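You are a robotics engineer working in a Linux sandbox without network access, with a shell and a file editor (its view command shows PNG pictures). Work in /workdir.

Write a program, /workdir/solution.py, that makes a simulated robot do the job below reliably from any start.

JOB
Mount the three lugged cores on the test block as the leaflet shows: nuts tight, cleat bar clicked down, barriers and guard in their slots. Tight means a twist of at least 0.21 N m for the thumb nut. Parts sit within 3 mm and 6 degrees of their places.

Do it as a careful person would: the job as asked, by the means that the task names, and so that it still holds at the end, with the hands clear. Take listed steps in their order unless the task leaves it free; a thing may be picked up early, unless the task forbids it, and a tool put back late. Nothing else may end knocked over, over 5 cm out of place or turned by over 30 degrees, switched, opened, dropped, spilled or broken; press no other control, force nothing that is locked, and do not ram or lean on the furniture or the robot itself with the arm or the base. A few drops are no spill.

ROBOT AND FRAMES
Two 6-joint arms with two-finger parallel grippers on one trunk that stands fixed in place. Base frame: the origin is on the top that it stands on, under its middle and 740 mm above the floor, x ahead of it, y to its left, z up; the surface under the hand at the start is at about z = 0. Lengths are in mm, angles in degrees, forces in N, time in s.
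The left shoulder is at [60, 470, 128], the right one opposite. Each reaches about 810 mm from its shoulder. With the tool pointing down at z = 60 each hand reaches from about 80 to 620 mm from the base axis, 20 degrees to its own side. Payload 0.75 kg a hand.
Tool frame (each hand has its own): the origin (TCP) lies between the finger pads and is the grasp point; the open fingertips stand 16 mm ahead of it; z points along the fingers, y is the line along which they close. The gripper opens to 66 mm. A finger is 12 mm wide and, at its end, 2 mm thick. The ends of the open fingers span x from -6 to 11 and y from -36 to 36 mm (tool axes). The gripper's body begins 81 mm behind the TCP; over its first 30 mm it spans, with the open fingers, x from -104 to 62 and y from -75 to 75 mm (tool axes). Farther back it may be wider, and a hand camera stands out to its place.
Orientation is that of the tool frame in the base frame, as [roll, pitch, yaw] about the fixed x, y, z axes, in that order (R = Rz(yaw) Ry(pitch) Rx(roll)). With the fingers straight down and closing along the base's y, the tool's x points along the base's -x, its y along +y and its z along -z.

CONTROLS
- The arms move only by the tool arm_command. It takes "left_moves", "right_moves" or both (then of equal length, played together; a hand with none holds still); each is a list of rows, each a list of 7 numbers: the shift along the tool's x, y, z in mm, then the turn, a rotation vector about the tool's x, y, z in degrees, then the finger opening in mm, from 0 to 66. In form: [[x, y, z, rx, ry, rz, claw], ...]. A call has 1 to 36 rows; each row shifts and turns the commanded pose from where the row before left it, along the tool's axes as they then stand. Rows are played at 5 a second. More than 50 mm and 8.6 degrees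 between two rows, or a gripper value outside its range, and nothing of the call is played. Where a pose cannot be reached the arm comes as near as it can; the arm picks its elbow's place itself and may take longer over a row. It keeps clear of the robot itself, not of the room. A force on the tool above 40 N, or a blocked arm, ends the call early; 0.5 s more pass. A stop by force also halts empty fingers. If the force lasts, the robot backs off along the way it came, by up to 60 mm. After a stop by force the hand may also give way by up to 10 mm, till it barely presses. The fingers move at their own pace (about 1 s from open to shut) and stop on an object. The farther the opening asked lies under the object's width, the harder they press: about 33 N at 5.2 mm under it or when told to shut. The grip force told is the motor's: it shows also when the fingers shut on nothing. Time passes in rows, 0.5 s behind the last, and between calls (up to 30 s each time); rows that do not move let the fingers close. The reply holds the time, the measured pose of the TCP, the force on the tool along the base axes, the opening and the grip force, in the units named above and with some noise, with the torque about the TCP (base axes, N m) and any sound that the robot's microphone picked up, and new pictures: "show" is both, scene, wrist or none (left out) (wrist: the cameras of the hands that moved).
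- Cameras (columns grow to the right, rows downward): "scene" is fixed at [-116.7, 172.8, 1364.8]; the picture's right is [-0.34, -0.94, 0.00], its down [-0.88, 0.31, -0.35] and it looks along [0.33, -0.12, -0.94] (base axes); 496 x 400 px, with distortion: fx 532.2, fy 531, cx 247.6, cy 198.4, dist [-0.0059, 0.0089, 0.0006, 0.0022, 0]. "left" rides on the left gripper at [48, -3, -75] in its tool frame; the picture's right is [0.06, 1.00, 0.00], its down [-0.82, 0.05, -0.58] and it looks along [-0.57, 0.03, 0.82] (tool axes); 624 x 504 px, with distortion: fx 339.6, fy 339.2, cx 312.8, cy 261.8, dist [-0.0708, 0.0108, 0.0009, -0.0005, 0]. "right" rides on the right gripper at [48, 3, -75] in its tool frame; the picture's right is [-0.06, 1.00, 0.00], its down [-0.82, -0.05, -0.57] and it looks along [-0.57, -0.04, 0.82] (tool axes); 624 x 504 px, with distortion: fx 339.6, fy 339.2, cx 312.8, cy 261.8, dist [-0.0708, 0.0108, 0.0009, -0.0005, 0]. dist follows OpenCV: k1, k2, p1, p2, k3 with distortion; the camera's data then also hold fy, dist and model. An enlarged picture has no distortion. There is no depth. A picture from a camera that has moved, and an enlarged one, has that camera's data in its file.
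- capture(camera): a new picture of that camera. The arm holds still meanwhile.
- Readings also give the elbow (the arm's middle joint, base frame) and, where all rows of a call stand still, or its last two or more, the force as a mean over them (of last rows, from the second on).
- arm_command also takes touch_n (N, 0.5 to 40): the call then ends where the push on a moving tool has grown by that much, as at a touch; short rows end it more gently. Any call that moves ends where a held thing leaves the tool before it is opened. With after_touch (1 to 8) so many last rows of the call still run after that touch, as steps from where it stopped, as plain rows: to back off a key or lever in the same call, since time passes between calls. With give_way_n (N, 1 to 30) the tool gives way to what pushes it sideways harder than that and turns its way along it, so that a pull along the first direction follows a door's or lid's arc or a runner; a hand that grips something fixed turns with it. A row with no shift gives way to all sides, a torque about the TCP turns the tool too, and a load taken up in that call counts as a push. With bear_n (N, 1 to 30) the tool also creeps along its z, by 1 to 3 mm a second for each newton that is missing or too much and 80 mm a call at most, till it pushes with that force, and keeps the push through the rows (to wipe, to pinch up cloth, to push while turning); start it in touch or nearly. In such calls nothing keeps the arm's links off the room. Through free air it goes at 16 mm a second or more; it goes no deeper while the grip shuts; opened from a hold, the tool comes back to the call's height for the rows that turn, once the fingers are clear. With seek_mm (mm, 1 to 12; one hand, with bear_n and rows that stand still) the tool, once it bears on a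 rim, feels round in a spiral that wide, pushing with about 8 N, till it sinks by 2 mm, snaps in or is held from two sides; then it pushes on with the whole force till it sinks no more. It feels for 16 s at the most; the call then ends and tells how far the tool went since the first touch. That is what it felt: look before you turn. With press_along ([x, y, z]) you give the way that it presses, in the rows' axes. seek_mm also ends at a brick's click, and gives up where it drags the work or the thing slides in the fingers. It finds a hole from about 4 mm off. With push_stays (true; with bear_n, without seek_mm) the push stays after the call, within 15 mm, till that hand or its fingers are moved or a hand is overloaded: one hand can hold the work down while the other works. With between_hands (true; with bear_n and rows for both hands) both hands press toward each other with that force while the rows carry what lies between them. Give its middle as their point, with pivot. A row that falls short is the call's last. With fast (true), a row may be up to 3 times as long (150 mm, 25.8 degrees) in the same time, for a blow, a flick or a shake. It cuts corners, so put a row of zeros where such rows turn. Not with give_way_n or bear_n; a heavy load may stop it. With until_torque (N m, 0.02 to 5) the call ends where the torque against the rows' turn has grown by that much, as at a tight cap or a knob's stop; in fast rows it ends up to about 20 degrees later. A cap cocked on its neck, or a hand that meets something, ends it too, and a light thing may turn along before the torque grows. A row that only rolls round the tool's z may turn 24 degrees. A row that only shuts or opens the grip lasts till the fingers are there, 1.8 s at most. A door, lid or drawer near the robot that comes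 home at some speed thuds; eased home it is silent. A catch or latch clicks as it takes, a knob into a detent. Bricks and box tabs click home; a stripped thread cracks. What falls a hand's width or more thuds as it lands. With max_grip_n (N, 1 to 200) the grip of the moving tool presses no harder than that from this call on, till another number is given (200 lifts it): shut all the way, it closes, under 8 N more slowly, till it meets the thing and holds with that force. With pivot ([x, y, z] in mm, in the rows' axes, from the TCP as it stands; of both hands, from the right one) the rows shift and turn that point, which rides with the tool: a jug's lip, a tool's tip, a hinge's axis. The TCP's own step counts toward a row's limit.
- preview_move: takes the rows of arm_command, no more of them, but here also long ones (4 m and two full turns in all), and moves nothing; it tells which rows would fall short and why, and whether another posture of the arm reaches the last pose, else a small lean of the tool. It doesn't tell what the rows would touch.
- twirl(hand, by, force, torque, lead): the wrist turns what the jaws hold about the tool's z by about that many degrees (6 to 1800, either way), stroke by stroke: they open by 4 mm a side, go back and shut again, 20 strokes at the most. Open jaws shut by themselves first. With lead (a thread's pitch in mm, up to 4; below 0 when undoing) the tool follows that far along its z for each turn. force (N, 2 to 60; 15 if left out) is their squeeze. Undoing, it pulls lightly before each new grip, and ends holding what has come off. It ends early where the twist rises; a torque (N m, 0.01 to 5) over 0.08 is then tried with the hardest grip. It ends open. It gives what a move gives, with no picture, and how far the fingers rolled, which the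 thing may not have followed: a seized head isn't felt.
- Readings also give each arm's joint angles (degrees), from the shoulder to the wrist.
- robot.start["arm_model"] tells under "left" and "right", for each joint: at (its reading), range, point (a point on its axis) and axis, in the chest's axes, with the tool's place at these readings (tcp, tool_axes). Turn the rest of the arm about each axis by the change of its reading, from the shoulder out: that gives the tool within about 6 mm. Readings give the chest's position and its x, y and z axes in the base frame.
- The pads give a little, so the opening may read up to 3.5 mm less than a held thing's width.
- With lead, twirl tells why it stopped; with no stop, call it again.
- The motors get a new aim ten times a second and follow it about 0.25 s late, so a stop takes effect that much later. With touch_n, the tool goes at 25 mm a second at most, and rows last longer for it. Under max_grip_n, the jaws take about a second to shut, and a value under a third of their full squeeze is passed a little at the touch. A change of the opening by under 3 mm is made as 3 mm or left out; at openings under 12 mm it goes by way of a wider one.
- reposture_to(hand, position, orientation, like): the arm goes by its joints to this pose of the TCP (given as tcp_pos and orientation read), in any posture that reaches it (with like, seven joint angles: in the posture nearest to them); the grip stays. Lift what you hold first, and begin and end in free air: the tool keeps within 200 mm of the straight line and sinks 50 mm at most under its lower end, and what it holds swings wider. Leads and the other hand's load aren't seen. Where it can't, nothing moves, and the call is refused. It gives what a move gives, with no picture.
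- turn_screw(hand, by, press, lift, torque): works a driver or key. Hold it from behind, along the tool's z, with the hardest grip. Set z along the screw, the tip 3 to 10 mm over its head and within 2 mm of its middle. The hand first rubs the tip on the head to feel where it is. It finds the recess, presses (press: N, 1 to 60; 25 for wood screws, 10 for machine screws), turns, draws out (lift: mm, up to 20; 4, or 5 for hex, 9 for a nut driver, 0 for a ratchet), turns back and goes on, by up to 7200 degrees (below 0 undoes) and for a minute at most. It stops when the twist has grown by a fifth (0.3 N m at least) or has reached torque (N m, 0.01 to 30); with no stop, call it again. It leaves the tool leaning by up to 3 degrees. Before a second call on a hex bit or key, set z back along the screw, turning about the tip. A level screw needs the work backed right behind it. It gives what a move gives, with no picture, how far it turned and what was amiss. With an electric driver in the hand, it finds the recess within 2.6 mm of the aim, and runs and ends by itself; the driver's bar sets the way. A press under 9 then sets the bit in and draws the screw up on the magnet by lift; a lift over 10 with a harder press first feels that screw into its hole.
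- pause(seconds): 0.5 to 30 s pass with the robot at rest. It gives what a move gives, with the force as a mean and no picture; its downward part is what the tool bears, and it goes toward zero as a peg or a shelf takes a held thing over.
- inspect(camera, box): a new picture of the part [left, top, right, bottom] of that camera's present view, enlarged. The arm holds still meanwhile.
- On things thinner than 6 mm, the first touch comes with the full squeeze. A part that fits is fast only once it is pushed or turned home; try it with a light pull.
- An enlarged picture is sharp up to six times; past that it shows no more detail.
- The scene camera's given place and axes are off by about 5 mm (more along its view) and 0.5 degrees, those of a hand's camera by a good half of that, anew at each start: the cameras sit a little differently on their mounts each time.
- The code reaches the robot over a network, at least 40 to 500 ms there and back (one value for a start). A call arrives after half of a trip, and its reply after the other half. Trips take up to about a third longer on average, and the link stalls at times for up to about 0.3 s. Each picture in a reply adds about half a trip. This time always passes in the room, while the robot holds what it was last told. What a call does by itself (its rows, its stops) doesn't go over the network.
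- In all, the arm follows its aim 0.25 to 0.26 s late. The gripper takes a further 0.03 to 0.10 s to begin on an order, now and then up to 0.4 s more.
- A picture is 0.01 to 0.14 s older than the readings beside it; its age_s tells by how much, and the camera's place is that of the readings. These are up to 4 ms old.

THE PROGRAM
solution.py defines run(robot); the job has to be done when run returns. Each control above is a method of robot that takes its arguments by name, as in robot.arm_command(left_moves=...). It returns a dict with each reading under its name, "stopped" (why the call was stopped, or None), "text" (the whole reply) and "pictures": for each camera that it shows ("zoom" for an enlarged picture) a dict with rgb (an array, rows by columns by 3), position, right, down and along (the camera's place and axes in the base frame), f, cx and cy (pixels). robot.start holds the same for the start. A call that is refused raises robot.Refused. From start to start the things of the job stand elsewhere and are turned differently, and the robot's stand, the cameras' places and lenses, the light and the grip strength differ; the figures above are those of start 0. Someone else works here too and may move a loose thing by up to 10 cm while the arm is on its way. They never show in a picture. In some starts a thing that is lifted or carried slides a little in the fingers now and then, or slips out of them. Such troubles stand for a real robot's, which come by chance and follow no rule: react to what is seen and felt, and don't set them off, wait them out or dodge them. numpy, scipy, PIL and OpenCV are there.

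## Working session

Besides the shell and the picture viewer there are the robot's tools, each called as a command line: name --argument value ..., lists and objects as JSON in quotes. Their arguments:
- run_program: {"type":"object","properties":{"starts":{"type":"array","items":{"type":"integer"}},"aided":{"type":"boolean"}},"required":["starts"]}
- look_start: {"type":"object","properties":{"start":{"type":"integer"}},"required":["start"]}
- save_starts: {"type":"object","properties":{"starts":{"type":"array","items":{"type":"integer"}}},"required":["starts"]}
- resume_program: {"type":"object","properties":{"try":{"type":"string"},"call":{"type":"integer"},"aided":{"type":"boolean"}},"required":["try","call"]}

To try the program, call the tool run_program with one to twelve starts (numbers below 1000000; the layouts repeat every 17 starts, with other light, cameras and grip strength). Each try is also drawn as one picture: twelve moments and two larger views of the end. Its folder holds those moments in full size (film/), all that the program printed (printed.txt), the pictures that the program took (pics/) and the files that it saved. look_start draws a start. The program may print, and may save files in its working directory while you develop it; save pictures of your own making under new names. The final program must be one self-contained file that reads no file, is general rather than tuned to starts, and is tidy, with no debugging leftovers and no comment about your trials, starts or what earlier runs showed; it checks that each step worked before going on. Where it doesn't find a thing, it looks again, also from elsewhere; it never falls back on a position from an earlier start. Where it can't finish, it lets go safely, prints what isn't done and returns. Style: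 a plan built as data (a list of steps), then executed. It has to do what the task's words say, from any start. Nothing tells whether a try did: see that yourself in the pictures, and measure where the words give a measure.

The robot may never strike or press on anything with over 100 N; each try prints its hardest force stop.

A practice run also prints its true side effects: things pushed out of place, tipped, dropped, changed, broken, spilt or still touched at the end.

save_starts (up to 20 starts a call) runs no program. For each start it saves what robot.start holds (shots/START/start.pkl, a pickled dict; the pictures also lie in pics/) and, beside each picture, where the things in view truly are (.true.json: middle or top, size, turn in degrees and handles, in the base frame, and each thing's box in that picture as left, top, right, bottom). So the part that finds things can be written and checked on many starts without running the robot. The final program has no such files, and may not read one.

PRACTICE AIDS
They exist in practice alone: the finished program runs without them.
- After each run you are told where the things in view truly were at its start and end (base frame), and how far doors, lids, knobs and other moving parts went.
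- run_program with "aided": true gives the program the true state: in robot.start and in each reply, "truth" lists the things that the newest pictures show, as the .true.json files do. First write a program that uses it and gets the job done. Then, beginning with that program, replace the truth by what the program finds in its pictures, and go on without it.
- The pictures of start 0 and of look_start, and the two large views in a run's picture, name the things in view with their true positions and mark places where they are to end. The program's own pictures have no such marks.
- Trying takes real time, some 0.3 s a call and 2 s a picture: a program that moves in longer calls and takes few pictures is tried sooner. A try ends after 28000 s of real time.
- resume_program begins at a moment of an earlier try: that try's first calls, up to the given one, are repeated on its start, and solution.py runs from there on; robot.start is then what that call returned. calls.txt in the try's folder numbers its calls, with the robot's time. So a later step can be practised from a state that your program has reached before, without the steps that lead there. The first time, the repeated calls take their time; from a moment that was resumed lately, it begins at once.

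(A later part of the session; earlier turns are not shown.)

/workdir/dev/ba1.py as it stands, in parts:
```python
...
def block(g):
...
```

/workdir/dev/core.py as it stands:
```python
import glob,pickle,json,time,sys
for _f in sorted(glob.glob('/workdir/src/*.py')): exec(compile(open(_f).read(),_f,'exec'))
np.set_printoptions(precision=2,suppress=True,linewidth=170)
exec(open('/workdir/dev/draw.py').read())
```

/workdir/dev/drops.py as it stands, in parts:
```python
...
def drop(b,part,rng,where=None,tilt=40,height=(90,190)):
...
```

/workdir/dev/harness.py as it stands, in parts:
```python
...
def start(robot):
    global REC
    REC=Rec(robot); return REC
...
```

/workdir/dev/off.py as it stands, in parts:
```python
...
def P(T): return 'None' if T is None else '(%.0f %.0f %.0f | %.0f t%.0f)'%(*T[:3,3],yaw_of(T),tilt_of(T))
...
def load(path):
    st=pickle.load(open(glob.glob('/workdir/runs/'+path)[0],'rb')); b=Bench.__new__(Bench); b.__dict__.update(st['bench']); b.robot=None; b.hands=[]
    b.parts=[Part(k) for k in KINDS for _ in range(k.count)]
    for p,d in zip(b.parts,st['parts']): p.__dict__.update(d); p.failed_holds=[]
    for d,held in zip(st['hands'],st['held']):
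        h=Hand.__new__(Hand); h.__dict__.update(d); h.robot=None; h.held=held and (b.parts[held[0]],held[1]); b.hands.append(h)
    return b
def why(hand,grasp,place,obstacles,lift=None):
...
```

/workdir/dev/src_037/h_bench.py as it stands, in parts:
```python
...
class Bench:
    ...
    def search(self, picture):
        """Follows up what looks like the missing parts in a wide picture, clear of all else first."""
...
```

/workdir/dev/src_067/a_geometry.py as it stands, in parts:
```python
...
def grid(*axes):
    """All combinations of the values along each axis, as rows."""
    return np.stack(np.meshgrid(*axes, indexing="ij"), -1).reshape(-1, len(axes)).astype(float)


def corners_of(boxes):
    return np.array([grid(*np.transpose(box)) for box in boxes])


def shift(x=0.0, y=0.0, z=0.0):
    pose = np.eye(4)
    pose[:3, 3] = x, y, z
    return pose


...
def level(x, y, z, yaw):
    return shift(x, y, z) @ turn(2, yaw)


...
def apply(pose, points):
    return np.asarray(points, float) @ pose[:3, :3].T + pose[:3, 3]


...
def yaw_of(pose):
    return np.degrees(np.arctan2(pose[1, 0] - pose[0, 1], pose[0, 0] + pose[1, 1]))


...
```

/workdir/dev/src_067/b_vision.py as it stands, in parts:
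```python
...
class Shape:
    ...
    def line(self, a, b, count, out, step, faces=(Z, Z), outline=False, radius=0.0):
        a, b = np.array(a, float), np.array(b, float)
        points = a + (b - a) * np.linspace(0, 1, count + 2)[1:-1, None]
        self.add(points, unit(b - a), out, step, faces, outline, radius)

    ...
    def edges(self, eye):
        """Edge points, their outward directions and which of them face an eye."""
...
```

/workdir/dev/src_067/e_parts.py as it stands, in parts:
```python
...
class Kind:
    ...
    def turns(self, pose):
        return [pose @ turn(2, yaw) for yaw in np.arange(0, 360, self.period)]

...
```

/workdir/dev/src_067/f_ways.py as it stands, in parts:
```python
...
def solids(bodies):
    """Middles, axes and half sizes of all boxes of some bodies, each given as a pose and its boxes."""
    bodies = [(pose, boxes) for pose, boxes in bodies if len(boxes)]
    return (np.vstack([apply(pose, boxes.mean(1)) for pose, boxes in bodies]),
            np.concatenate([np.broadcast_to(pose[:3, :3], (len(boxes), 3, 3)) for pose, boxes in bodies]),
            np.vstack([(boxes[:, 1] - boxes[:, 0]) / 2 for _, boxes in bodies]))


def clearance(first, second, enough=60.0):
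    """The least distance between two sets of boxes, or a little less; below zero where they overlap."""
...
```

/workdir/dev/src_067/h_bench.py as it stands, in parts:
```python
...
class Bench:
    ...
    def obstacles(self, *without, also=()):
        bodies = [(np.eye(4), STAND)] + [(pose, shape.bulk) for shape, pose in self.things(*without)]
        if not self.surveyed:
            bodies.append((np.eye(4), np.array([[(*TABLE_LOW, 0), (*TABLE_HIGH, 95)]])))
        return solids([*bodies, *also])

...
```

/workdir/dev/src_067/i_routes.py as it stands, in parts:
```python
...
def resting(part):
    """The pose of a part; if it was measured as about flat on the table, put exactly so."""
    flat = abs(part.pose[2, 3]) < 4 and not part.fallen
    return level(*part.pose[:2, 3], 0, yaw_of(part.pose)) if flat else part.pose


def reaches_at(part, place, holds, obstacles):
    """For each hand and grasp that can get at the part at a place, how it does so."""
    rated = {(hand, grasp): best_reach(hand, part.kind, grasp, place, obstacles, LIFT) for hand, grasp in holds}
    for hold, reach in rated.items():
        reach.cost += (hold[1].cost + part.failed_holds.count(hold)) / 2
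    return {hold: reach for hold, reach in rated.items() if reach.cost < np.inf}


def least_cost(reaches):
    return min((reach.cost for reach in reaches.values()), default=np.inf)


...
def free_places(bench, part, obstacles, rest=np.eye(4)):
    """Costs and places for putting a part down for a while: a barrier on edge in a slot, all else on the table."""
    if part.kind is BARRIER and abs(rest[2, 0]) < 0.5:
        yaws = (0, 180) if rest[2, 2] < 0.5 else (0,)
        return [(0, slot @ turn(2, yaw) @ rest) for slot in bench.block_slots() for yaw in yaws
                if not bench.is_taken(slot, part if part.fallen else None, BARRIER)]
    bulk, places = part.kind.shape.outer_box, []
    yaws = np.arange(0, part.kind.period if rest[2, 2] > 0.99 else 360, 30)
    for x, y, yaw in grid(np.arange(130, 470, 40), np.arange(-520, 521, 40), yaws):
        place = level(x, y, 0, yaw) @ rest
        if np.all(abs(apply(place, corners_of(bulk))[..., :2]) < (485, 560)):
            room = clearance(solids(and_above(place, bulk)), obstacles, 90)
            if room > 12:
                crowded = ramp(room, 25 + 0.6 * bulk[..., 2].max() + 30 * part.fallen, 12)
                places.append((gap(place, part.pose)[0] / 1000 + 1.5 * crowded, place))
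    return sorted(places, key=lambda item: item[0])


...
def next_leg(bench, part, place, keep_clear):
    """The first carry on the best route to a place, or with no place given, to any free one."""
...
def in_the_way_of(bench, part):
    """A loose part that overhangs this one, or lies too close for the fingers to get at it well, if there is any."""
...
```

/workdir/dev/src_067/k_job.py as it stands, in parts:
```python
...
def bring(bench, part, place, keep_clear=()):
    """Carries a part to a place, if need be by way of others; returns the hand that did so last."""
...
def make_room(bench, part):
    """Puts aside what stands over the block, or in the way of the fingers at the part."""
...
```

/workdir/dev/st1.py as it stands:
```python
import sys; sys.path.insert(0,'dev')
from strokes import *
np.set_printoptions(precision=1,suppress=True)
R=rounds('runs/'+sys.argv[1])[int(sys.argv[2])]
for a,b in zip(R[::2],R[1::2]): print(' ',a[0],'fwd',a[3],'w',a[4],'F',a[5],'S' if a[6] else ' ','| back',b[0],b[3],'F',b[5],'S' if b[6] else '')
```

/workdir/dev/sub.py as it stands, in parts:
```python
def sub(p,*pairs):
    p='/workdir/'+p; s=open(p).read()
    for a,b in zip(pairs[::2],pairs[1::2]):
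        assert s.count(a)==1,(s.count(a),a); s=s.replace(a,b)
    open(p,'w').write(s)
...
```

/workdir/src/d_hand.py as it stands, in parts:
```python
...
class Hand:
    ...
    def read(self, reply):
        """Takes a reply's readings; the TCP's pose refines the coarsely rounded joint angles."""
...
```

```bash
cd /workdir && cat src/e_parts.py
```

```text
# ---------------------------------------------------------------------------------------- parts

ROUGH = 5.0


@dataclass(eq=False)
class Grasp:
    """The tool's pose in a part's frame, the part's width there, and how awkward that hold is.

    One that costs ROUGH or more will do to move a part about, but not to fit it.
    """
    pose: np.ndarray
    width: float
    cost: float


def grasps_at(point, yaw, width, pitches, cost=0.0, rolls=(0,), depth=5.0, ahead=3.0):
    """Holds that pinch a point so deep inside the fingertips, with the tool leaning in various ways."""
    return [Grasp(level(*point, yaw) @ DOWN @ turn(0, roll) @ turn(1, pitch)
                  @ shift(-ahead, 0, depth - abs(roll) / 6 - FINGER_TIP),
                  width, cost + abs(pitch) / 25 + ROUGH * bool(roll))
            for pitch in sorted({sign * pitch for pitch in pitches for sign in (-1, 1)}) for roll in rolls]


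@dataclass
class Pinch:
    """Holds for a fallen part: the fingers close along a frame's y axis and come from any side."""
    frame: np.ndarray
    width: float
    cost: float = 0.0
    depth: float = 5.0
    aheads: tuple = (3.0,)
    pitches: tuple = tuple(np.arange(0, 360, 7.5))

    def grasps(self):
        return [Grasp(self.frame @ turn(2, yaw) @ DOWN @ turn(1, pitch) @ shift(-ahead, 0, self.depth - FINGER_TIP),
                      self.width, self.cost) for yaw, pitch, ahead in grid((0, 180), self.pitches, self.aheads)]


@dataclass
class Fallen:
    """What it takes to set a part upright again: its edges as seen from any side, the holds that it
    offers, and the turns in which it may be let go on the way, the upright one first."""
    shape: Shape
    pinches: list
    turns: list

    @cached_property
    def grasps(self):
        body = solids([(np.eye(4), self.shape.boxes)])
        return [grasp for pinch in self.pinches for grasp in pinch.grasps()
                if clearance(solids([(grasp.pose, gripper_boxes(round(grasp.width) + 2))]), body) > 0]

    @cached_property
    def rests(self):
        """The part on the table in each of those turns, above the origin."""
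        middle = self.shape.outer_box[0].mean(0)
        poses = [turned @ shift(*-middle) for turned in self.turns]
        return [shift(z=-self.shape.heights(pose)[0]) @ pose for pose in poses]


@dataclass(eq=False)
class Kind:
    """A sort of part.

    period: it looks the same after this turn. least_score, least_share: of a colour match that is
    worth a closer look, and of its edges that this has to meet. entry: how far above its place it
    meets the block. lead: its point that has to go in first. yaw_play: how exactly it has to be
    turned for that. play: how far off its place it may be let go. clear: how far above a grasp the
    fingertips are clear of it. lookalikes: poses relative to it that a picture may be taken for.
    """
    name: str
    shape: Shape
    grasps: list
    fallen: Fallen
    period: float
    least_score: float
    least_share: float
    count: int = 1
    entry: float = 0.0
    lead: tuple = (0, 0, 0)
    yaw_play: float = 1.0
    play: float = 2.5
    clear: float = 16.0
    lookalikes: list = field(default_factory=list)

    @property
    def middle(self):
        return self.shape.outer_box[0].mean(0)

    @property
    def yaws(self):
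        return np.arange(0, self.period, 6 if self.period > 90 else 90)

    def edges_at(self, pose):
        return self.shape if tilt_of(pose) < 15 else self.fallen.shape

    def accepts(self, fit, leniency=1.0):
        return fit.share > leniency * self.least_share and fit.met > 25

    def turns(self, pose):
        return [pose @ turn(2, yaw) for yaw in np.arange(0, 360, self.period)]

    def nearest_turn(self, pose, like):
        """The same placing of the part, described by the frame that is nearest to another."""
        yaw = yaw_of(inverse(pose) @ like)
        return pose @ turn(2, yaw if self is NUT else yaw - wrap(yaw, self.period))


@dataclass(eq=False)
class Part:
    """One part: its pose if that is known, and the name of the step that has mounted it, if one has.

    doubtful: unless it is mounted by then, it has to be looked at again at the next stocktaking.
    fallen: it may lie in any way, and is to be set upright on the table before it is fitted.
    """
    kind: Kind
    pose: np.ndarray = None
    mounted: str = ""
    doubtful: bool = False
    fallen: bool = False
    last_seen: np.ndarray = None
    failed_holds: list = field(default_factory=list)


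LEANS = (0, 8, 14, 20, 27, 34, 40, 46, 52)
ALONG_X, ALONG_Z, TIP_CORNERS = turn(2, 90), turn(0, 90), (0.4, 3.8, 7.3)
CORE_GRASPS = [grasp for y, yaw, cost in ((-2, 90, 0), (-2, -90, 2.5), (-32, 90, ROUGH), (-32, -90, ROUGH))
               for grasp in grasps_at((0, y, 9), yaw, 18, LEANS, cost, rolls=(0, -12, 12))]
CORE_PINCHES = [Pinch(shift(0, y, 9) @ turn(1, roll) @ ALONG_X, 14 if y > 10 else 18, abs(y + 10) / 20, 2.5,
                      pitches=(0, -18, 18, -36, 36)) for y, roll in grid((-2, -32, -66, 31), np.arange(0, 360, 10))]
LUG_PINCHES = [Pinch(shift(0, LUG_HOLE, 2) @ ALONG_X, 21, 5, 3), Pinch(shift(0, LUG_HOLE, 2) @ ALONG_Z, 4, 5, 3)]
CORE_LOOKALIKES = [about((0, -32.25, 9), turn(2, yaw) @ turn(1, roll))
                   for yaw, roll in grid((0, 180), range(0, 360, 30))]
CORE_TURNS = [turn(1, roll) for roll in (0, 35, -35, 100, -100, 130, -130, 180)]
NUT_GRASPS = [replace(grasp, cost=grasp.cost + ramp(grasp.pose[0, 2], 0.4, 0.8))
              for grasp in grasps_at((0, 0, 12), 0, 29, (*LEANS, 24, 30), ahead=1)]
CORES = {paint: Kind(f"{paint} core", core_shape(paint), CORE_GRASPS,
                     Fallen(fallen_core_shape(paint), CORE_PINCHES + LUG_PINCHES, CORE_TURNS),
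                     360, 0.55, 0.75, entry=18, lead=(0, 40, 0), yaw_play=0.6, lookalikes=CORE_LOOKALIKES)
         for paint in PHASES}
NUT = Kind("thumb nut", nut_shape(), NUT_GRASPS,
           Fallen(nut_shape(),
                  [Pinch(shift(z=12), 29, depth=4), Pinch(shift(z=9.5), 29, 0.3, 3),
                   Pinch(shift(z=2.5), 18, 4, 2, TIP_CORNERS), Pinch(shift(z=9) @ ALONG_Z, 18, 1.5, 2, pitches=(0,))],
                  [turn(0, roll) for roll in (0, 90, 180)]),
           6, 0.55, 0.75, count=3, entry=3, yaw_play=5, play=1.3, lookalikes=[about((0, 0, 12), turn(0, 180))])
BAR = Kind("cleat bar", bar_shape(),
           grasps_at((0, 0, 20), 0, 16, LEANS, depth=4) + grasps_at((0, 0, 20), 90, 44, LEANS, 2, depth=4),
           Fallen(fallen_bar_shape(),
                  [Pinch(shift(z=18.5) @ ALONG_X, 44, depth=4), Pinch(shift(z=20), 16, depth=4),
                   Pinch(shift(z=12) @ ALONG_Z, 24, 0.5, 3), Pinch(shift(z=5.5), 22, 0.5, 3),
                   Pinch(shift(60, 0, 5.5) @ ALONG_Z, 11, 2, 3), Pinch(shift(60, 0, 5.5), 22, 2, 3)],
                  [turn(0, roll) for roll in (0, 45, 90, 140, 180)]),
           180, 0.6, 0.68, entry=12, yaw_play=0.6, clear=13,
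           lookalikes=[about((0, 0, 5.5), turn(0, roll)) for roll in range(45, 360, 45)])
BARRIER = Kind("barrier", barrier_shape(), grasps_at((0, 0, 42), 90, 4, LEANS, depth=9),
               Fallen(fallen_barrier_shape(),
                      [Pinch(shift(z=30) @ ALONG_X, 4, depth=-12),
                       *(Pinch(shift(0, y, 30) @ ALONG_Z, 60, 1 + abs(y) / 20, 0.7, TIP_CORNERS)
                         for y in (0, -24, 24))],
                      [np.eye(4), turn(0, 90), turn(1, 90)]),
               180, 0.3, 0.55, count=2, entry=14, clear=30, lookalikes=[about((0, 0, 30), turn(0, 90))])
GUARD = Kind("guard", guard_shape(), grasps_at((0, 0, 82), 0, 16, LEANS) + grasps_at((0, 0, 82), 90, 50, LEANS, 2),
             Fallen(fallen_guard_shape(),
                    [Pinch(shift(z=83) @ ALONG_X, 50), Pinch(shift(z=83), 16),
                     Pinch(shift(OUTER_SLOT, 0, 33) @ ALONG_X, 4, 3, -10)],
                    [turn(0, roll) for roll in (0, 90, 140, 180)]),
             180, 0.55, 0.75, entry=14, yaw_play=0.3, clear=20)
HOLDER = Kind("holder", holder_shape(), [], None, 180, 0.4, 0.65)
KINDS = (GUARD, HOLDER, BARRIER, BAR, *CORES.values(), NUT)
BLOCK, LEAFLET, STOCKED_HOLDER = block_shape(), leaflet_shape(), stocked_holder_shape()
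BLOCK_PAINTS = np.array([box for x in PHASES.values()
                         for box in ([(x - 15, -37, 12), (x + 15, -7, 13)],
                                     [(x - 13, STUD_Y - 13, 27), (x + 13, STUD_Y + 13, 33)])])

WORK_ROOM = np.array([[(-135, -100, 0), (135, 100, 120)]], float)
TABLE_LOW, TABLE_HIGH = (-80, -680), (680, 680)
STAND = np.array([[(-45, -45, 0), (45, 45, 80)], [(-175, -55, 640), (-55, 55, 770)]]
                 + [[(-38 - 0.3 * z, -22, z + 80), (22 - 0.3 * z, 22, z + 140)] for z in range(0, 560, 60)]
                 + [box for y in (-470, 470) for box in ([(-45, y - 105, 0), (165, y + 105, 25)],
                                                         [(-150, y - 55, 0), (130, y + 55, 75)])], float)
```

```bash
cd /workdir && cat > dev/t3043.py <<'EOF'
exec(open('/workdir/dev/off.py').read())
b=load('075_start3043/state_0.pkl')
b.surveyed=True
def part(name,i=0): return [p for p in b.parts if p.kind.name==name][i]
part('guard').pose=level(331.5,480.5,0,0)
part('holder').pose=level(381.1,-256.8,0,114.2)
part('barrier',0).pose=level(392.7,-283.5,12.4,114.4); part('barrier',1).pose=level(368,-228.5,12.4,114.5)
part('cleat bar').pose=level(486.6,-240.2,0,83.2)
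part('red core').pose=level(346.1,423.1,0,-129.5)
part('yellow core').pose=level(355.1,231.1,0,-73.2)
part('blue core').pose=level(136.6,238.1,0,-167.5)
for i,xy in enumerate([(137,-332.8),(323.2,-424.5),(476.9,-97.5)]): part('thumb nut',i).pose=level(*xy,0,0)
core,guard=part('red core'),part('guard')
print('guard boxes',guard.kind.shape.boxes,'bulk',guard.kind.shape.bulk)
print('core boxes',core.kind.shape.boxes,'bulk',core.kind.shape.bulk)
print('way',in_the_way_of(b,core).kind.name)
holds=list(itertools.product(b.hands,core.kind.grasps))
print('core picks',least_cost(reaches_at(core,resting(core),holds,b.obstacles(core))))
holds=list(itertools.product(b.hands,guard.kind.grasps))
picks=reaches_at(guard,resting(guard),holds,b.obstacles(guard))
print('guard picks',len(picks),least_cost(picks))
keep=[(core.pose,core.kind.shape.bulk+[[-75],[75]])]
for k in (keep,[]):
    taken=b.obstacles(guard,also=[(b.block,WORK_ROOM),*k])
    fp=free_places(b,guard,taken)
    print(len(fp),[(round(c,2),P(p)) for c,p in fp[:8]])
print('leaflet',P(b.leaflet))
EOF
python3 dev/t3043.py
```

```text
guard boxes [[[ -22.    -5.    73. ]
  [  22.     5.    91. ]]

 [[-114.5  -35.     0. ]
  [-110.5   35.    66. ]]

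 [[ 110.5  -35.     0. ]
  [ 114.5   35.    66. ]]

 [[-114.   -35.    66. ]
  [ 114.    35.    68. ]]] bulk [[[ -24.    -7.    71. ]
  [  24.     7.    93. ]]

 [[-116.5  -37.    -2. ]
  [-108.5   37.    68. ]]

 [[ 108.5  -37.    -2. ]
  [ 116.5   37.    68. ]]

 [[-116.   -37.    64. ]
  [ 116.    37.    70. ]]]
core boxes [[[ -6.  -74.    3. ]
  [  6.   40.   15. ]]

 [[-10.   46.    0. ]
  [ 10.   74.    2.5]]] bulk [[[ -8.5 -76.5   0.5]
  [  8.5  42.5  17.5]]

 [[-12.5  43.5  -2.5]
  [ 12.5  76.5   5. ]]]
way guard
core picks 8.885263708958906
guard picks 33 0.002433970960042471
37 [(np.float64(1.18), '(130 -200 0 | 150 t0)'), (np.float64(1.27), '(130 -40 0 | 90 t0)'), (np.float64(1.31), '(130 -80 0 | 90 t0)'), (np.float64(1.32), '(130 0 0 | 90 t0)'), (np.float64(1.35), '(130 -120 0 | 90 t0)'), (np.float64(1.51), '(130 -160 0 | 90 t0)'), (np.float64(1.53), '(170 -200 0 | 120 t0)'), (np.float64(1.58), '(170 -240 0 | 150 t0)')]
37 [(np.float64(1.18), '(130 -200 0 | 150 t0)'), (np.float64(1.27), '(130 -40 0 | 90 t0)'), (np.float64(1.31), '(130 -80 0 | 90 t0)'), (np.float64(1.32), '(130 0 0 | 90 t0)'), (np.float64(1.35), '(130 -120 0 | 90 t0)'), (np.float64(1.51), '(130 -160 0 | 90 t0)'), (np.float64(1.53), '(170 -200 0 | 120 t0)'), (np.float64(1.58), '(170 -240 0 | 150 t0)')]
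leaflet (677 40 0 | -89 t0)
```

```bash
cd /workdir && cat > /tmp/e.py <<'EOF'
exec(open('/workdir/dev/sub.py').read())
sub('src/i_routes.py','''    """Costs and places for putting a part down for a while: a barrier on edge in a slot, all else on the table."""
''','''    """Costs and places for putting a part down for a while: a barrier on edge in a slot, all else on the table.

    The outskirts of the arms' reach are the last choice.
    """
''','''grid(np.arange(130, 470, 40), np.arange(-520, 521, 40), yaws):
        place = level(x, y, 0, yaw) @ rest
        if np.all(abs(apply(place, corners_of(bulk))[..., :2]) < (485, 560)):
''','''grid(np.arange(130, 520, 40), np.arange(-600, 601, 40), yaws):
        place = level(x, y, 0, yaw) @ rest
        farthest = abs(apply(place, corners_of(bulk))[0, :, :2]).max(0)
        if np.all(farthest < (560, 640)):
''','''                places.append((gap(place, part.pose)[0] / 1000 + 1.5 * crowded, place))
''','''                remote = np.any(farthest >= (485, 560))
                places.append((gap(place, part.pose)[0] / 1000 + 1.5 * crowded + 4 * remote, place))
''')
EOF
python3 /tmp/e.py; grep -n "def outer_box" -A6 src/c_shapes.py src/b_vision.py; grep -n "def corners_of" -A6 src/*.py
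cat >> dev/t3043.py <<'EOF'
import time
t=time.time(); leg=next_leg(b,guard,None,keep); print(leg.hand.side,leg.cost,P(leg.drop.place),time.time()-t)
EOF
python3 dev/t3043.py | tail -5 | cut -c1-300
```

```text
src/b_vision.py:165:    def outer_box(self):
src/b_vision.py-166-        return np.array([[self.bulk.min((0, 1)), self.bulk.max((0, 1))]])
src/b_vision.py-167-
src/b_vision.py-168-    def paint(self, paint, weight, xs, ys, z):
src/b_vision.py-169-        """Spots that show a paint, or with a weight below zero, that don't."""
src/b_vision.py-170-        points = grid(xs, ys, [z])
src/b_vision.py-171-        self.spots += [(paint, weight / len(points), point) for point in points]
src/a_geometry.py:36:def corners_of(boxes):
src/a_geometry.py-37-    return np.array([grid(*np.transpose(box)) for box in boxes])
src/a_geometry.py-38-
src/a_geometry.py-39-
src/a_geometry.py-40-def shift(x=0.0, y=0.0, z=0.0):
src/a_geometry.py-41-    pose = np.eye(4)
src/a_geometry.py-42-    pose[:3, 3] = x, y, z
guard picks 33 0.002433970960042471
72 [(np.float64(1.18), '(130 -200 0 | 150 t0)'), (np.float64(1.27), '(130 -40 0 | 90 t0)'), (np.float64(1.31), '(130 -80 0 | 90 t0)'), (np.float64(1.32), '(130 0 0 | 90 t0)'), (np.float64(1.35), '(130 -120 0 | 90 t0)'), (np.float64(1.51), '(130 -160 0 | 90 t0)'), (np.float64(1.53), '(170 -200 0 | 12
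96 [(np.float64(1.18), '(130 -200 0 | 150 t0)'), (np.float64(1.27), '(130 -40 0 | 90 t0)'), (np.float64(1.31), '(130 -80 0 | 90 t0)'), (np.float64(1.32), '(130 0 0 | 90 t0)'), (np.float64(1.35), '(130 -120 0 | 90 t0)'), (np.float64(1.51), '(130 -160 0 | 90 t0)'), (np.float64(1.53), '(170 -200 0 | 12
leaflet (677 40 0 | -89 t0)
left 0.3631177707168409 (490 160 0 | -90 t0) 0.767021894454956
```

View /workdir/start0/pics/000_scene.png

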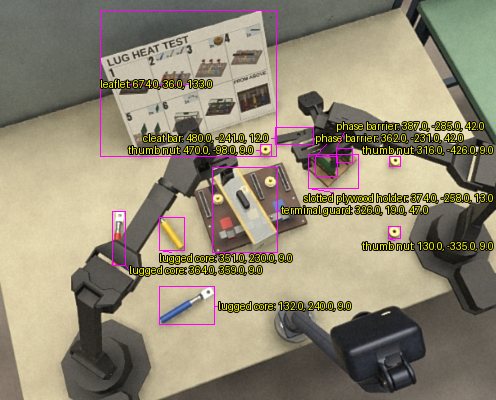

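```bash
cd /workdir && ls shots | head -40 | tr '\n' ' '; cat > dev/edges.py <<'EOF'
import pickle,numpy as np,cv2,glob
tiles=[]
for s in range(17):
    st=pickle.load(open(f'shots/{s}/start.pkl','rb')); p=st['pictures']['scene']
    img=np.asarray(p['rgb'],np.uint8).copy()
    R=np.array([p['right'],p['down'],p['along']]); c=np.array(p['position'])
    def pr(P):
        q=(np.array(P,float)-c)@R.T; return (int(p['f']*q[0]/q[2]+p['cx']),int(p['f']*q[1]/q[2]+p['cy']))
    pts=[(100,-640,0),(560,-640,0),(560,640,0),(100,640,0)]
    for a,b in zip(pts,pts[1:]): cv2.line(img,pr(a),pr(b),(255,0,0),1)
    tiles.append(cv2.resize(img,(330,266),interpolation=cv2.INTER_AREA))
tiles.append(np.zeros_like(tiles[0]))
cv2.imwrite('v/edges.png',np.vstack([np.hstack(tiles[i:i+6]) for i in (0,6,12)])[...,::-1])
EOF
python3 dev/edges.py; ls dev/*.py | tr '\n' ' '; nproc
```

```text
0 1 10 11 12 13 14 15 16 2 3 4 5 6 7 8 9 dev/an1.py dev/an2.py dev/an3.py dev/ba.py dev/ba1.py dev/ba2.py dev/ba3.py dev/ba4.py dev/base.py dev/blk.py dev/blocks.py dev/build.py dev/cal2.py dev/calls.py dev/core.py dev/draw.py dev/drops.py dev/edge.py dev/edges.py dev/fl.py dev/flip.py dev/goins.py dev/goins2.py dev/harness.py dev/hold1.py dev/hold2.py dev/judge.py dev/jumps.py dev/kin.py dev/mv.py dev/nones.py dev/nut3.py dev/nut4.py dev/off.py dev/plan.py dev/prev.py dev/rec.py dev/respot.py dev/rival.py dev/sag.py dev/sag2.py dev/sc1.py dev/sc2.py dev/sc3.py dev/sc4.py dev/sheet.py dev/show.py dev/sinks.py dev/slides.py dev/slips.py dev/sm.py dev/solution_050.py dev/solution_066.py dev/spots.py dev/st1.py dev/st2.py dev/st3.py dev/strokes.py dev/sub.py dev/t1.py dev/t10.py dev/t11.py dev/t12.py dev/t13.py dev/t14.py dev/t15.py dev/t16.py dev/t17.py dev/t18.py dev/t19.py dev/t2.py dev/t20.py dev/t21.py dev/t22.py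 dev/t23.py dev/t24.py dev/t25.py dev/t26.py dev/t3.py dev/t3043.py dev/t4.py dev/t5.py dev/t6.py dev/t7.py dev/t8.py dev/t9.py dev/vis.py 2
```

View /workdir/v/edges.png

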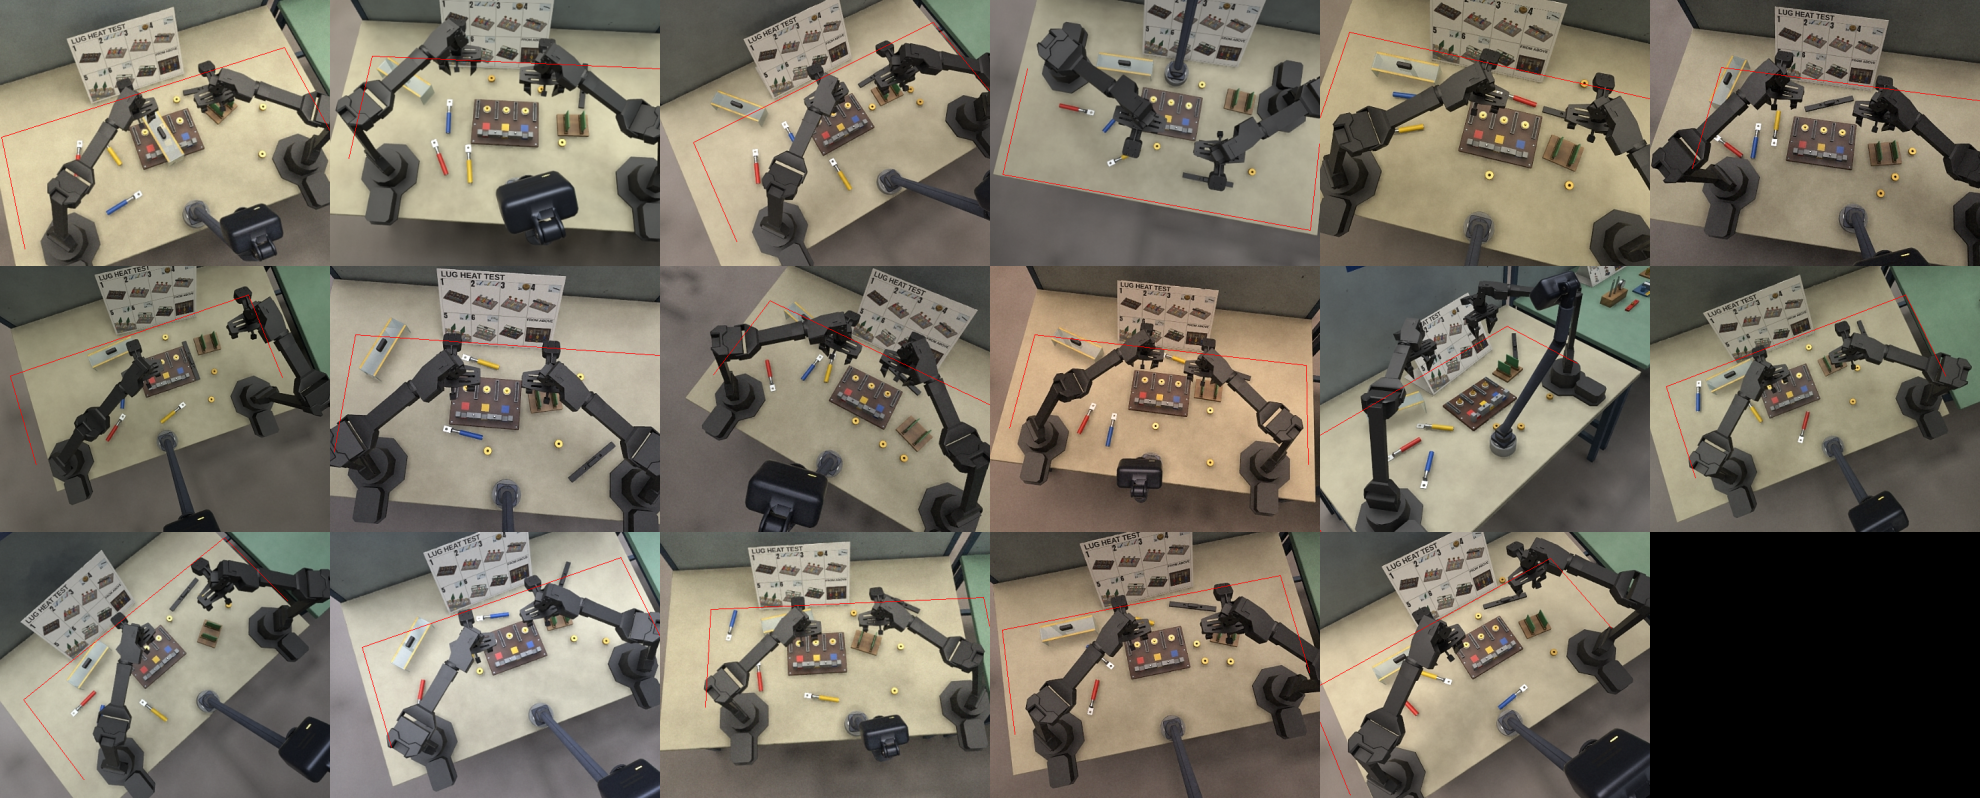

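```bash
cd /workdir && sed -i 's/farthest < (560, 640)/farthest < (540, 620)/' src/i_routes.py && python3 dev/t3043.py | tail -1 && cat > dev/mc.py <<'EOF'
"""dead ends after a part was moved"""
exec(open('/workdir/dev/off.py').read())
import sys,time,re,copy
seed=int(sys.argv[1]); limit=float(sys.argv[2]); rng=np.random.default_rng(seed)
states={}
for f in sorted(glob.glob('/workdir/runs/0[67]*_start*/state_1.pkl')):
    states[int(re.search(r'start(\d+)',f)[1])%17]=f.split('/runs/')[1]
class Carry:
    def __init__(s,b,part,leg): s.part,s.leg=part,leg
    def run(s): LEGS.append((s.part.kind.name,round(s.leg.pick.cost,1),round(s.leg.drop.cost,1))); s.part.pose=s.leg.drop.place
t0=time.time(); n=0; bad=0
while time.time()-t0<limit:
    lay=rng.choice(list(states)); b=load(states[lay]); b.surveyed=True
    if any(p.pose is None for p in b.parts): continue
    k=rng.integers(1,len(PLAN))
    for step in PLAN[1:k+1]:
        place=b.block@step.place
        part=min((p for p in b.parts if p.kind is step.kind and not p.mounted),key=lambda p:gap(p.pose,place)[0])
        if step is not PLAN[k]: part.pose,part.mounted=place,step.name
    if part.kind is BARRIER: continue
    for _ in range(100):
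        a=rng.uniform(0,2*np.pi); r=rng.uniform(40,100)
        pose=level(part.pose[0,3]+r*np.cos(a),part.pose[1,3]+r*np.sin(a),0,yaw_of(part.pose)+rng.uniform(-30,30))
        if clearance(solids([(pose,part.kind.shape.boxes)]),b.obstacles(part))>3: break
    else: continue
    old=part.pose; part.pose=pose; LEGS=[]; n+=1
    try:
        make_room(b,part); bring(b,part,place@shift(z=step.above))
        if len(LEGS)>2 or max(l[1] for l in LEGS)>6: print('hard',lay,k,P(old),P(pose),LEGS,flush=True)
    except Trouble as e:
        bad+=1; print('DEAD',lay,k,part.kind.name,P(old),P(pose),e,LEGS,flush=True)
print(n,'cases',bad,'dead',len(states),'layouts')
EOF
(python3 dev/mc.py 1 120 > /tmp/mc1.txt 2>&1 &) ; python3 dev/mc.py 2 120 > /tmp/mc2.txt 2>&1; sleep 5; cat /tmp/mc1.txt /tmp/mc2.txt | sed 's/np.float64//g' | cut -c1-230 | tail -70
```

```text
left 0.3631177707168409 (490 160 0 | -90 t0) 0.8463475704193115
2 cases 0 dead 17 layouts
DEAD 10 3 thumb nut (81 -45 -1 | 4 t1) (41 -96 0 | 5 t0) neither hand can bring the thumb nut there []
9 cases 1 dead 17 layouts
```

```bash
cd /workdir && sed -i 's/^    old=part.pose; part.pose=pose; LEGS=\[\]; n+=1/    old=part.pose; part.pose=pose; LEGS=[]; n+=1; t1=time.time()/; s/^        if len(LEGS)>2 or max(l\[1\] for l in LEGS)>6: print(/        if len(LEGS)>2 or max(l[1] for l in LEGS)>6 or time.time()-t1>8: print(round(time.time()-t1),/' dev/mc.py && export OMP_NUM_THREADS=1 OPENBLAS_NUM_THREADS=1 && (python3 dev/mc.py 1 60 > /tmp/mc1.txt 2>&1 &) ; export OMP_NUM_THREADS=1 OPENBLAS_NUM_THREADS=1; python3 dev/mc.py 3 60 > /tmp/mc2.txt 2>&1; sleep 5; cat /tmp/mc1.txt /tmp/mc2.txt | sed 's/np.float64//g' | cut -c1-230 | tail -70; top -bn1 | head -12
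```

```text
19 hard 16 5 (147 -329 0 | 0 t0) (193 -344 0 | 27 t0) [('thumb nut', (0.0), (0.0))]
24 hard 6 3 (492 -156 -0 | 0 t0) (455 -70 0 | 5 t0) [('thumb nut', (0.6), (0.3))]
16 hard 12 5 (273 -395 1 | -1 t0) (279 -437 0 | 11 t0) [('thumb nut', (0.0), (0.4))]
18 hard 16 4 (570 -341 -0 | 2 t0) (566 -424 0 | -15 t0) [('thumb nut', (0.0), (0.0))]
6 cases 0 dead 17 layouts
top - 12:49:53 up 20:15,  0 users,  load average: 1.63, 1.38, 1.68
Tasks: 79 total, 2 running, 77 sleep, 0 d-sleep, 0 stopped, 0 zombie
%Cpu(s): 51.2 us,  2.4 sy,  0.0 ni, 46.3 id,  0.0 wa,  0.0 hi,  0.0 si,  0.0 st 
MiB Mem :   3984.7 total,   3278.7 free,    471.2 used,    530.6 buff/cache     
MiB Swap:      0.0 total,      0.0 free,      0.0 used.   3513.5 avail Mem 

  PID USER      PR  NI    VIRT    RES    SHR S  %CPU  %MEM     TIME+ COMMAND
19181 agent     20   0  416844  98412  50512 R 100.0   2.4   1:10.93 python3.13
  442 root      20   0   23768  18256   5704 S   4.9   0.4   6:52.52 python3.13
10946 root      20   0       0      0      0 I   4.9   0.0   4:34.91 kdamond.0
    1 root      10 -10   67600  15356   9976 S   0.0   0.4   8:26.25 process_a+
    2 root      20   0       0      0      0 S   0.0   0.0   0:00.02 kthreadd
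```

```bash
cd /workdir && pkill -f dev/mc.py; export OMP_NUM_THREADS=1 OPENBLAS_NUM_THREADS=1; sed -i 's/if part.kind is BARRIER: continue/if part.kind in (BARRIER,NUT): continue/; s/or time.time()-t1>8/or time.time()-t1>30/' dev/mc.py && (python3 dev/mc.py 5 150 > /tmp/mc1.txt 2>&1 &) ; cat > /tmp/t.py <<'EOF'
exec(open('/workdir/dev/off.py').read())
import re,collections
fs=[f for f in sorted(glob.glob('/workdir/runs/0[67]*_start*/state_1.pkl')) if int(re.search(r'start(\d+)',f)[1])%17==10]
b=load(fs[-1].split('/runs/')[1]); b.surveyed=True
for p in b.parts: print(p.kind.name,P(p.pose))
nut=min((p for p in b.parts if p.kind is NUT),key=lambda p:p.pose[0,3])
for xy in [(81,-45),(41,-96),(30,-100),(0,-100),(60,-70)]:
    nut.pose=level(*xy,0,0); obs=b.obstacles(nut)
    c=collections.Counter(why(h,g,t,obs) for h in b.hands for g in NUT.grasps for t in NUT.turns(nut.pose)[::3])
    print(xy,c)
EOF
python3 /tmp/t.py
```

```text
guard (411 199 0 | 72 t0)
holder (281 -331 1 | 95 t0)
barrier (283 -360 13 | 95 t0)
barrier (278 -301 13 | 95 t0)
cleat bar (389 -499 2 | 134 t1)
red core (211 -25 32 | -90 t0)
yellow core (255 126 -1 | -53 t0)
blue core (118 271 -1 | 40 t0)
thumb nut (36 -330 -1 | 2 t0)
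thumb nut (14 -115 -0 | -4 t0)
thumb nut (81 -45 -1 | 4 t1)
(81, -45) Counter({'joint0@0': 646, 'far': 80, 'obst': 75, 'table': 22, 'joint3@0': 12, 'ok': 5})
(41, -96) Counter({'joint0@0': 625, 'far': 167, 'obst': 18, 'table': 13, 'joint3@0': 10, 'ok': 7})
(30, -100) Counter({'joint0@0': 628, 'far': 175, 'joint3@0': 12, 'table': 10, 'ok': 9, 'obst': 6})
(0, -100) Counter({'joint0@0': 643, 'far': 183, 'joint3@0': 6, 'ok': 4, 'table': 4})
(60, -70) Counter({'joint0@0': 647, 'far': 120, 'obst': 44, 'table': 17, 'joint3@0': 12})
```

```bash
cd /workdir && export OMP_NUM_THREADS=1 OPENBLAS_NUM_THREADS=1; python3 dev/mc.py 6 110 > /tmp/mc2.txt 2>&1; cat /tmp/mc1.txt /tmp/mc2.txt | sed 's/np.float64//g' | cut -c1-230 | tail -70
```

```text
DEAD 6 1 yellow core (118 -70 -0 | -159 t0) (77 9 0 | -170 t0) neither hand can bring the yellow core there []
37 hard 9 2 (123 188 0 | -92 t0) (102 124 0 | -74 t0) [('blue core', (0.7), (0.4)), ('blue core', (0.3), (2.3))]
37 cases 0 dead 17 layouts
```

```bash
cd /workdir && cat /tmp/mc1.txt | sed 's/np.float64//g' | cut -c1-200; cat src/j_tighten.py; python3 dev/st1.py 075_start3058 1 | cut -c1-170 | tail -70
```

```text
DEAD 6 1 yellow core (118 -70 -0 | -159 t0) (77 9 0 | -170 t0) neither hand can bring the yellow core there []
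37 hard 9 2 (123 188 0 | -92 t0) (102 124 0 | -74 t0) [('blue core', (0.7), (0.4)), ('blue core', (0.3), (2.3))]
46 hard 13 2 (492 36 -1 | -13 t0) (521 111 0 | -13 t0) [('blue core', (3.2), (0.0)), ('blue core', (0.4), (2.4))]
# ----------------------------------------------------------------------------------- tightening

THREAD_LEAD, THREAD_LENGTH = 1.25, 7.0
TIGHT, LEAST_TIGHT = 0.4, 0.32


class Tightening:
    """Runs a nut down its stud in strokes about the stud's axis, the fingers staying clear of the lug."""

    def __init__(self, bench, nut, seat):
        self.bench, self.nut, self.seat = bench, nut, seat
        self.height = float(np.clip((inverse(seat) @ nut.pose)[2, 3], 0, THREAD_LENGTH))
        self.frictions = []
        obstacles = bench.obstacles(nut, *(part for part in bench.parts if part.mounted))
        options = itertools.product(bench.hands, NUT.grasps, range(0, 360, 15), (42, 30, 20))
        cost, self.hand, self.grasp, self.middle, self.sweep = min(
            ((self.rate(*option, obstacles), *option) for option in options), key=lambda rated: rated[0])
        if cost == np.inf:
            raise Trouble("neither hand can turn the nut", patience=2)

    def rate(self, hand, grasp, middle, sweep, obstacles):
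        if abs(middle % 180 - 90) + sweep > 72:
            return np.inf
        reaches = [rate_reach(hand, grasp, self.seat @ turn(2, middle + angle), obstacles, LIFT)
                   for angle in (-sweep, 0, sweep)]
        cost = max(reach.cost for reach in reaches)
        if cost == np.inf or np.ptp([hand.joints_for(reach.tool)[5] for reach in reaches]) > 180:
            return np.inf
        return cost + 2 * grasp.cost + 20 / sweep + abs(middle % 180 - 90) / 100

    def tool_at(self, angle, above=0.0):
        return self.seat @ level(0, 0, self.height + above, self.middle + angle) @ self.grasp.pose

    def swing(self, start, end, opening, **options):
        """Sets the fingers, then swings the hand about the stud."""
        hand, count = self.hand, int(abs(end - start) / 8) + 2
        path = [arm_joints(hand.shoulder, self.tool_at(angle)) for angle in np.linspace(start, end, count)[1:]]
        regrip, hand.opening = hand.opening != opening, opening
        return hand.follow(path, regrip, anchored=True, **options)

    def swing_back(self, start):
        """Takes the open fingers back round the nut, and lines them up again if they have drifted."""
        free = self.swing(start, self.sweep, self.grasp.width + 9)
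        self.frictions.append(-self.hand.twist)
        drift = (self.hand.tool - self.tool_at(self.sweep))[:3, 3]
        if free and np.linalg.norm(drift) > 3:
            free = self.hand.slide(-0.7 * drift)
        if not free:
            raise Trouble("the hand was stopped beside the nut")

    def run(self):
        hand = self.hand
        self.approach()
        try:
            for _ in range(int(1.5 * 180 * THREAD_LENGTH / THREAD_LEAD / self.sweep)):
                free = self.swing(self.sweep, -self.sweep, 0, until_torque=0.14)
                if abs(hand.width - self.grasp.width + 2) > 4:
                    raise Trouble("the nut isn't between the fingers")
                angle = wrap(yaw_of(inverse(self.tool_at(0) @ inverse(self.grasp.pose))
                                    @ hand.tool @ inverse(self.grasp.pose)))
                self.height = max(self.height - THREAD_LEAD * (self.sweep - angle) / 360, 0)
                self.swing_back(angle)
                if not free and self.draw_tight():
                    return
            raise Trouble("the nut doesn't get tight")
        finally:
            hand.grip(self.grasp.width + 12)
            hand.back_off()
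            self.nut.pose = self.seat @ shift(z=self.height)

    def approach(self):
        hand, on_block = self.hand, inverse(self.bench.block) @ self.seat
        hand.opening = OPEN
        self.bench.travel(hand, self.tool_at(self.sweep, LIFT))
        hand.glide(self.tool_at(self.sweep, 26))
        self.seat = self.bench.block_in(hand.look()) @ on_block
        hand.opening = self.grasp.width + 12
        hand.glide(self.tool_at(self.sweep, NUT.clear), 5)
        hand.settle(self.tool_at(self.sweep, NUT.clear), inverse(self.grasp.pose)[:3, 3], degrees=3)
        if not hand.lower_to(self.tool_at(self.sweep)[2, 3]):
            raise Trouble("the fingers met something on the way to the nut")

    def draw_tight(self):
        """Turns on in small steps and feels the twist, less the joint's own friction.

        The nut holds the hand in place, so the steps only add to the aim and don't correct it.
        """
        twists = [0.0]
        self.hand.grip(0)
        for angle in np.arange(self.sweep, -self.sweep, -2.5):
            self.hand.play([between(self.tool_at(angle), self.tool_at(angle - 2.5)), np.zeros(6)])
            twists.append(self.hand.twist - np.median(self.frictions))
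            if np.mean(twists[-2:]) > TIGHT:
                return True
        if sorted(twists)[-3] > LEAST_TIGHT:
            return True
        self.swing_back(angle - 2.5)
        return False


  373 fwd [373.2  -1.   61.6] w 26.0 F [  6.1 -10.9   4.3]   | back 374 [365.9   2.   57.4] F [  9.5 -17.2  -1.1] 
  376 fwd [374.3  -2.4  59.5] w 27.9 F [ 1.3 -1.6 -1.8]   | back 377 [375.6   5.   68.5] F [ 13.2 -20.7   0.6] 
  379 fwd [375.9  -3.5  65.6] w 27.9 F [  7.8 -10.3  -0.9]   | back 380 [372.5   3.1  67.2] F [ 4.5 -6.6 -2.5] 
  381 fwd [374.6  -2.4  67.7] w 26.0 F [-4.7  7.8 -0.1]   | back 382 [372.3   3.3  66.1] F [ 10.9 -16.5  -0.3] 
  383 fwd [372.5  -0.7  65.9] w 26.0 F [-3.6  6.3 -0.1]   | back 384 [371.2   3.4  64.7] F [ 3.2 -5.5 -3.6] 
  385 fwd [372.7  -0.7  64.6] w 26.0 F [-10.9  17.9   0.4]   | back 386 [372.    4.2  66.1] F [  7.4 -12.1  -1. ] 
  387 fwd [373.   -1.   65.6] w 26.0 F [ 10.9 -15.9   6.8]   | back 388 [372.7   3.8  65.2] F [ 12.5 -20.3   0.3] 
  389 fwd [373.3  -1.3  65.6] w 26.0 F [  6.7 -11.    5. ]   | back 390 [372.    3.4  65.1] F [ 13.5 -20.6   0.2] 
  391 fwd [373.3  -1.2  65.1] w 26.0 F [-10.   17.4   0.9]   | back 392 [374.1   3.8  63.7] F [ 12.3 -19.    0.3] 
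  394 fwd [374.   -1.8  65. ] w 26.0 F [-10.8  16.6  -0.4]   | back 395 [371.7   3.3  65.9] F [ 13.5 -21.5   0.4] 
  396 fwd [373.   -0.7  66.5] w 26.0 F [-10.2  16.4  -0.5]   | back 397 [371.5   3.4  66.7] F [ 0.3 -1.6 -2.9] 
  399 fwd [372.5  -0.6  66.7] w 26.0 F [-2.9  4.7  2.7]   | back 400 [372.4   2.3  65.8] F [-2.3  3.7 -4.4] 
  401 fwd [373.5  -1.2  65.9] w 26.0 F [-5.8  9.5  0.7]   | back 402 [373.8   0.5  65.7] F [ 13.8 -21.9   0.3] 
  404 fwd [372.6  -0.5  66. ] w 26.0 F [-3.5  5.8  2.3]   | back 405 [372.5   4.5  64.1] F [  6.9 -10.3  -2.4] 
  407 fwd [372.9  -0.7  64. ] w 26.0 F [ 10.8 -16.1   5.8]   | back 408 [373.6   2.8  65.6] F [ 14.3 -22.    0.5] 
  410 fwd [373.4  -1.1  64.2] w 26.0 F [ 4.  -9.   1.3]   | back 411 [373.7   2.5  66.6] F [ 14.  -21.8   0.5] 
  413 fwd [373.3  -1.5  65.2] w 26.0 F [-2.1  4.4  0.1]   | back 414 [375.2   3.8  69.5] F [ 11.8 -19.    1.4] 
  416 fwd [374.5  -2.   63.4] w 26.0 F [-9.5 15.3 -2.4]   | back 417 [373.7   3.3  68.7] F [ 13.9 -19.7   0.3] 
  419 fwd [373.2  -1.2  63.6] w 26.0 F [-8.  13.9 -1.9]   | back 420 [372.5   3.   71.8] F [-1.6  4.7 -4.1] 
  422 fwd [373.1  -0.7  65.7] w 26.0 F [-3.   4.5  0.6]   | back 423 [373.6   2.7  68.4] F [ 12.3 -20.6   0.4] 
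  425 fwd [373.   -0.9  65.6] w 26.0 F [  9.1 -14.7   3.4]   | back 426 [372.6   3.6  67.8] F [ 1.9 -3.9 -2.5] 
  428 fwd [373.3  -1.1  63. ] w 26.0 F [-5.6  9.5 -0.1]   | back 429 [373.3   2.1  67.6] F [  7.8 -13.5  -1.5] 
  431 fwd [372.7  -0.6  65.7] w 26.0 F [-9.6 15.4 -1.4]   | back 432 [372.8   4.1  70.7] F [  6.3 -10.3  -1.3] 
  434 fwd [373.9  -1.5  68.6] w 26.0 F [-0.9  2.1  0.8]   | back 435 [374.    4.5  68.4] F [-1.2  0.6 -3.8] 
  437 fwd [375.3  -0.7  64.7] w 26.0 F [ 1.4 -1.   0. ] S | back 438 [369.3   1.9  57.8] F [ 2.4 -2.8 -2.4] 
```

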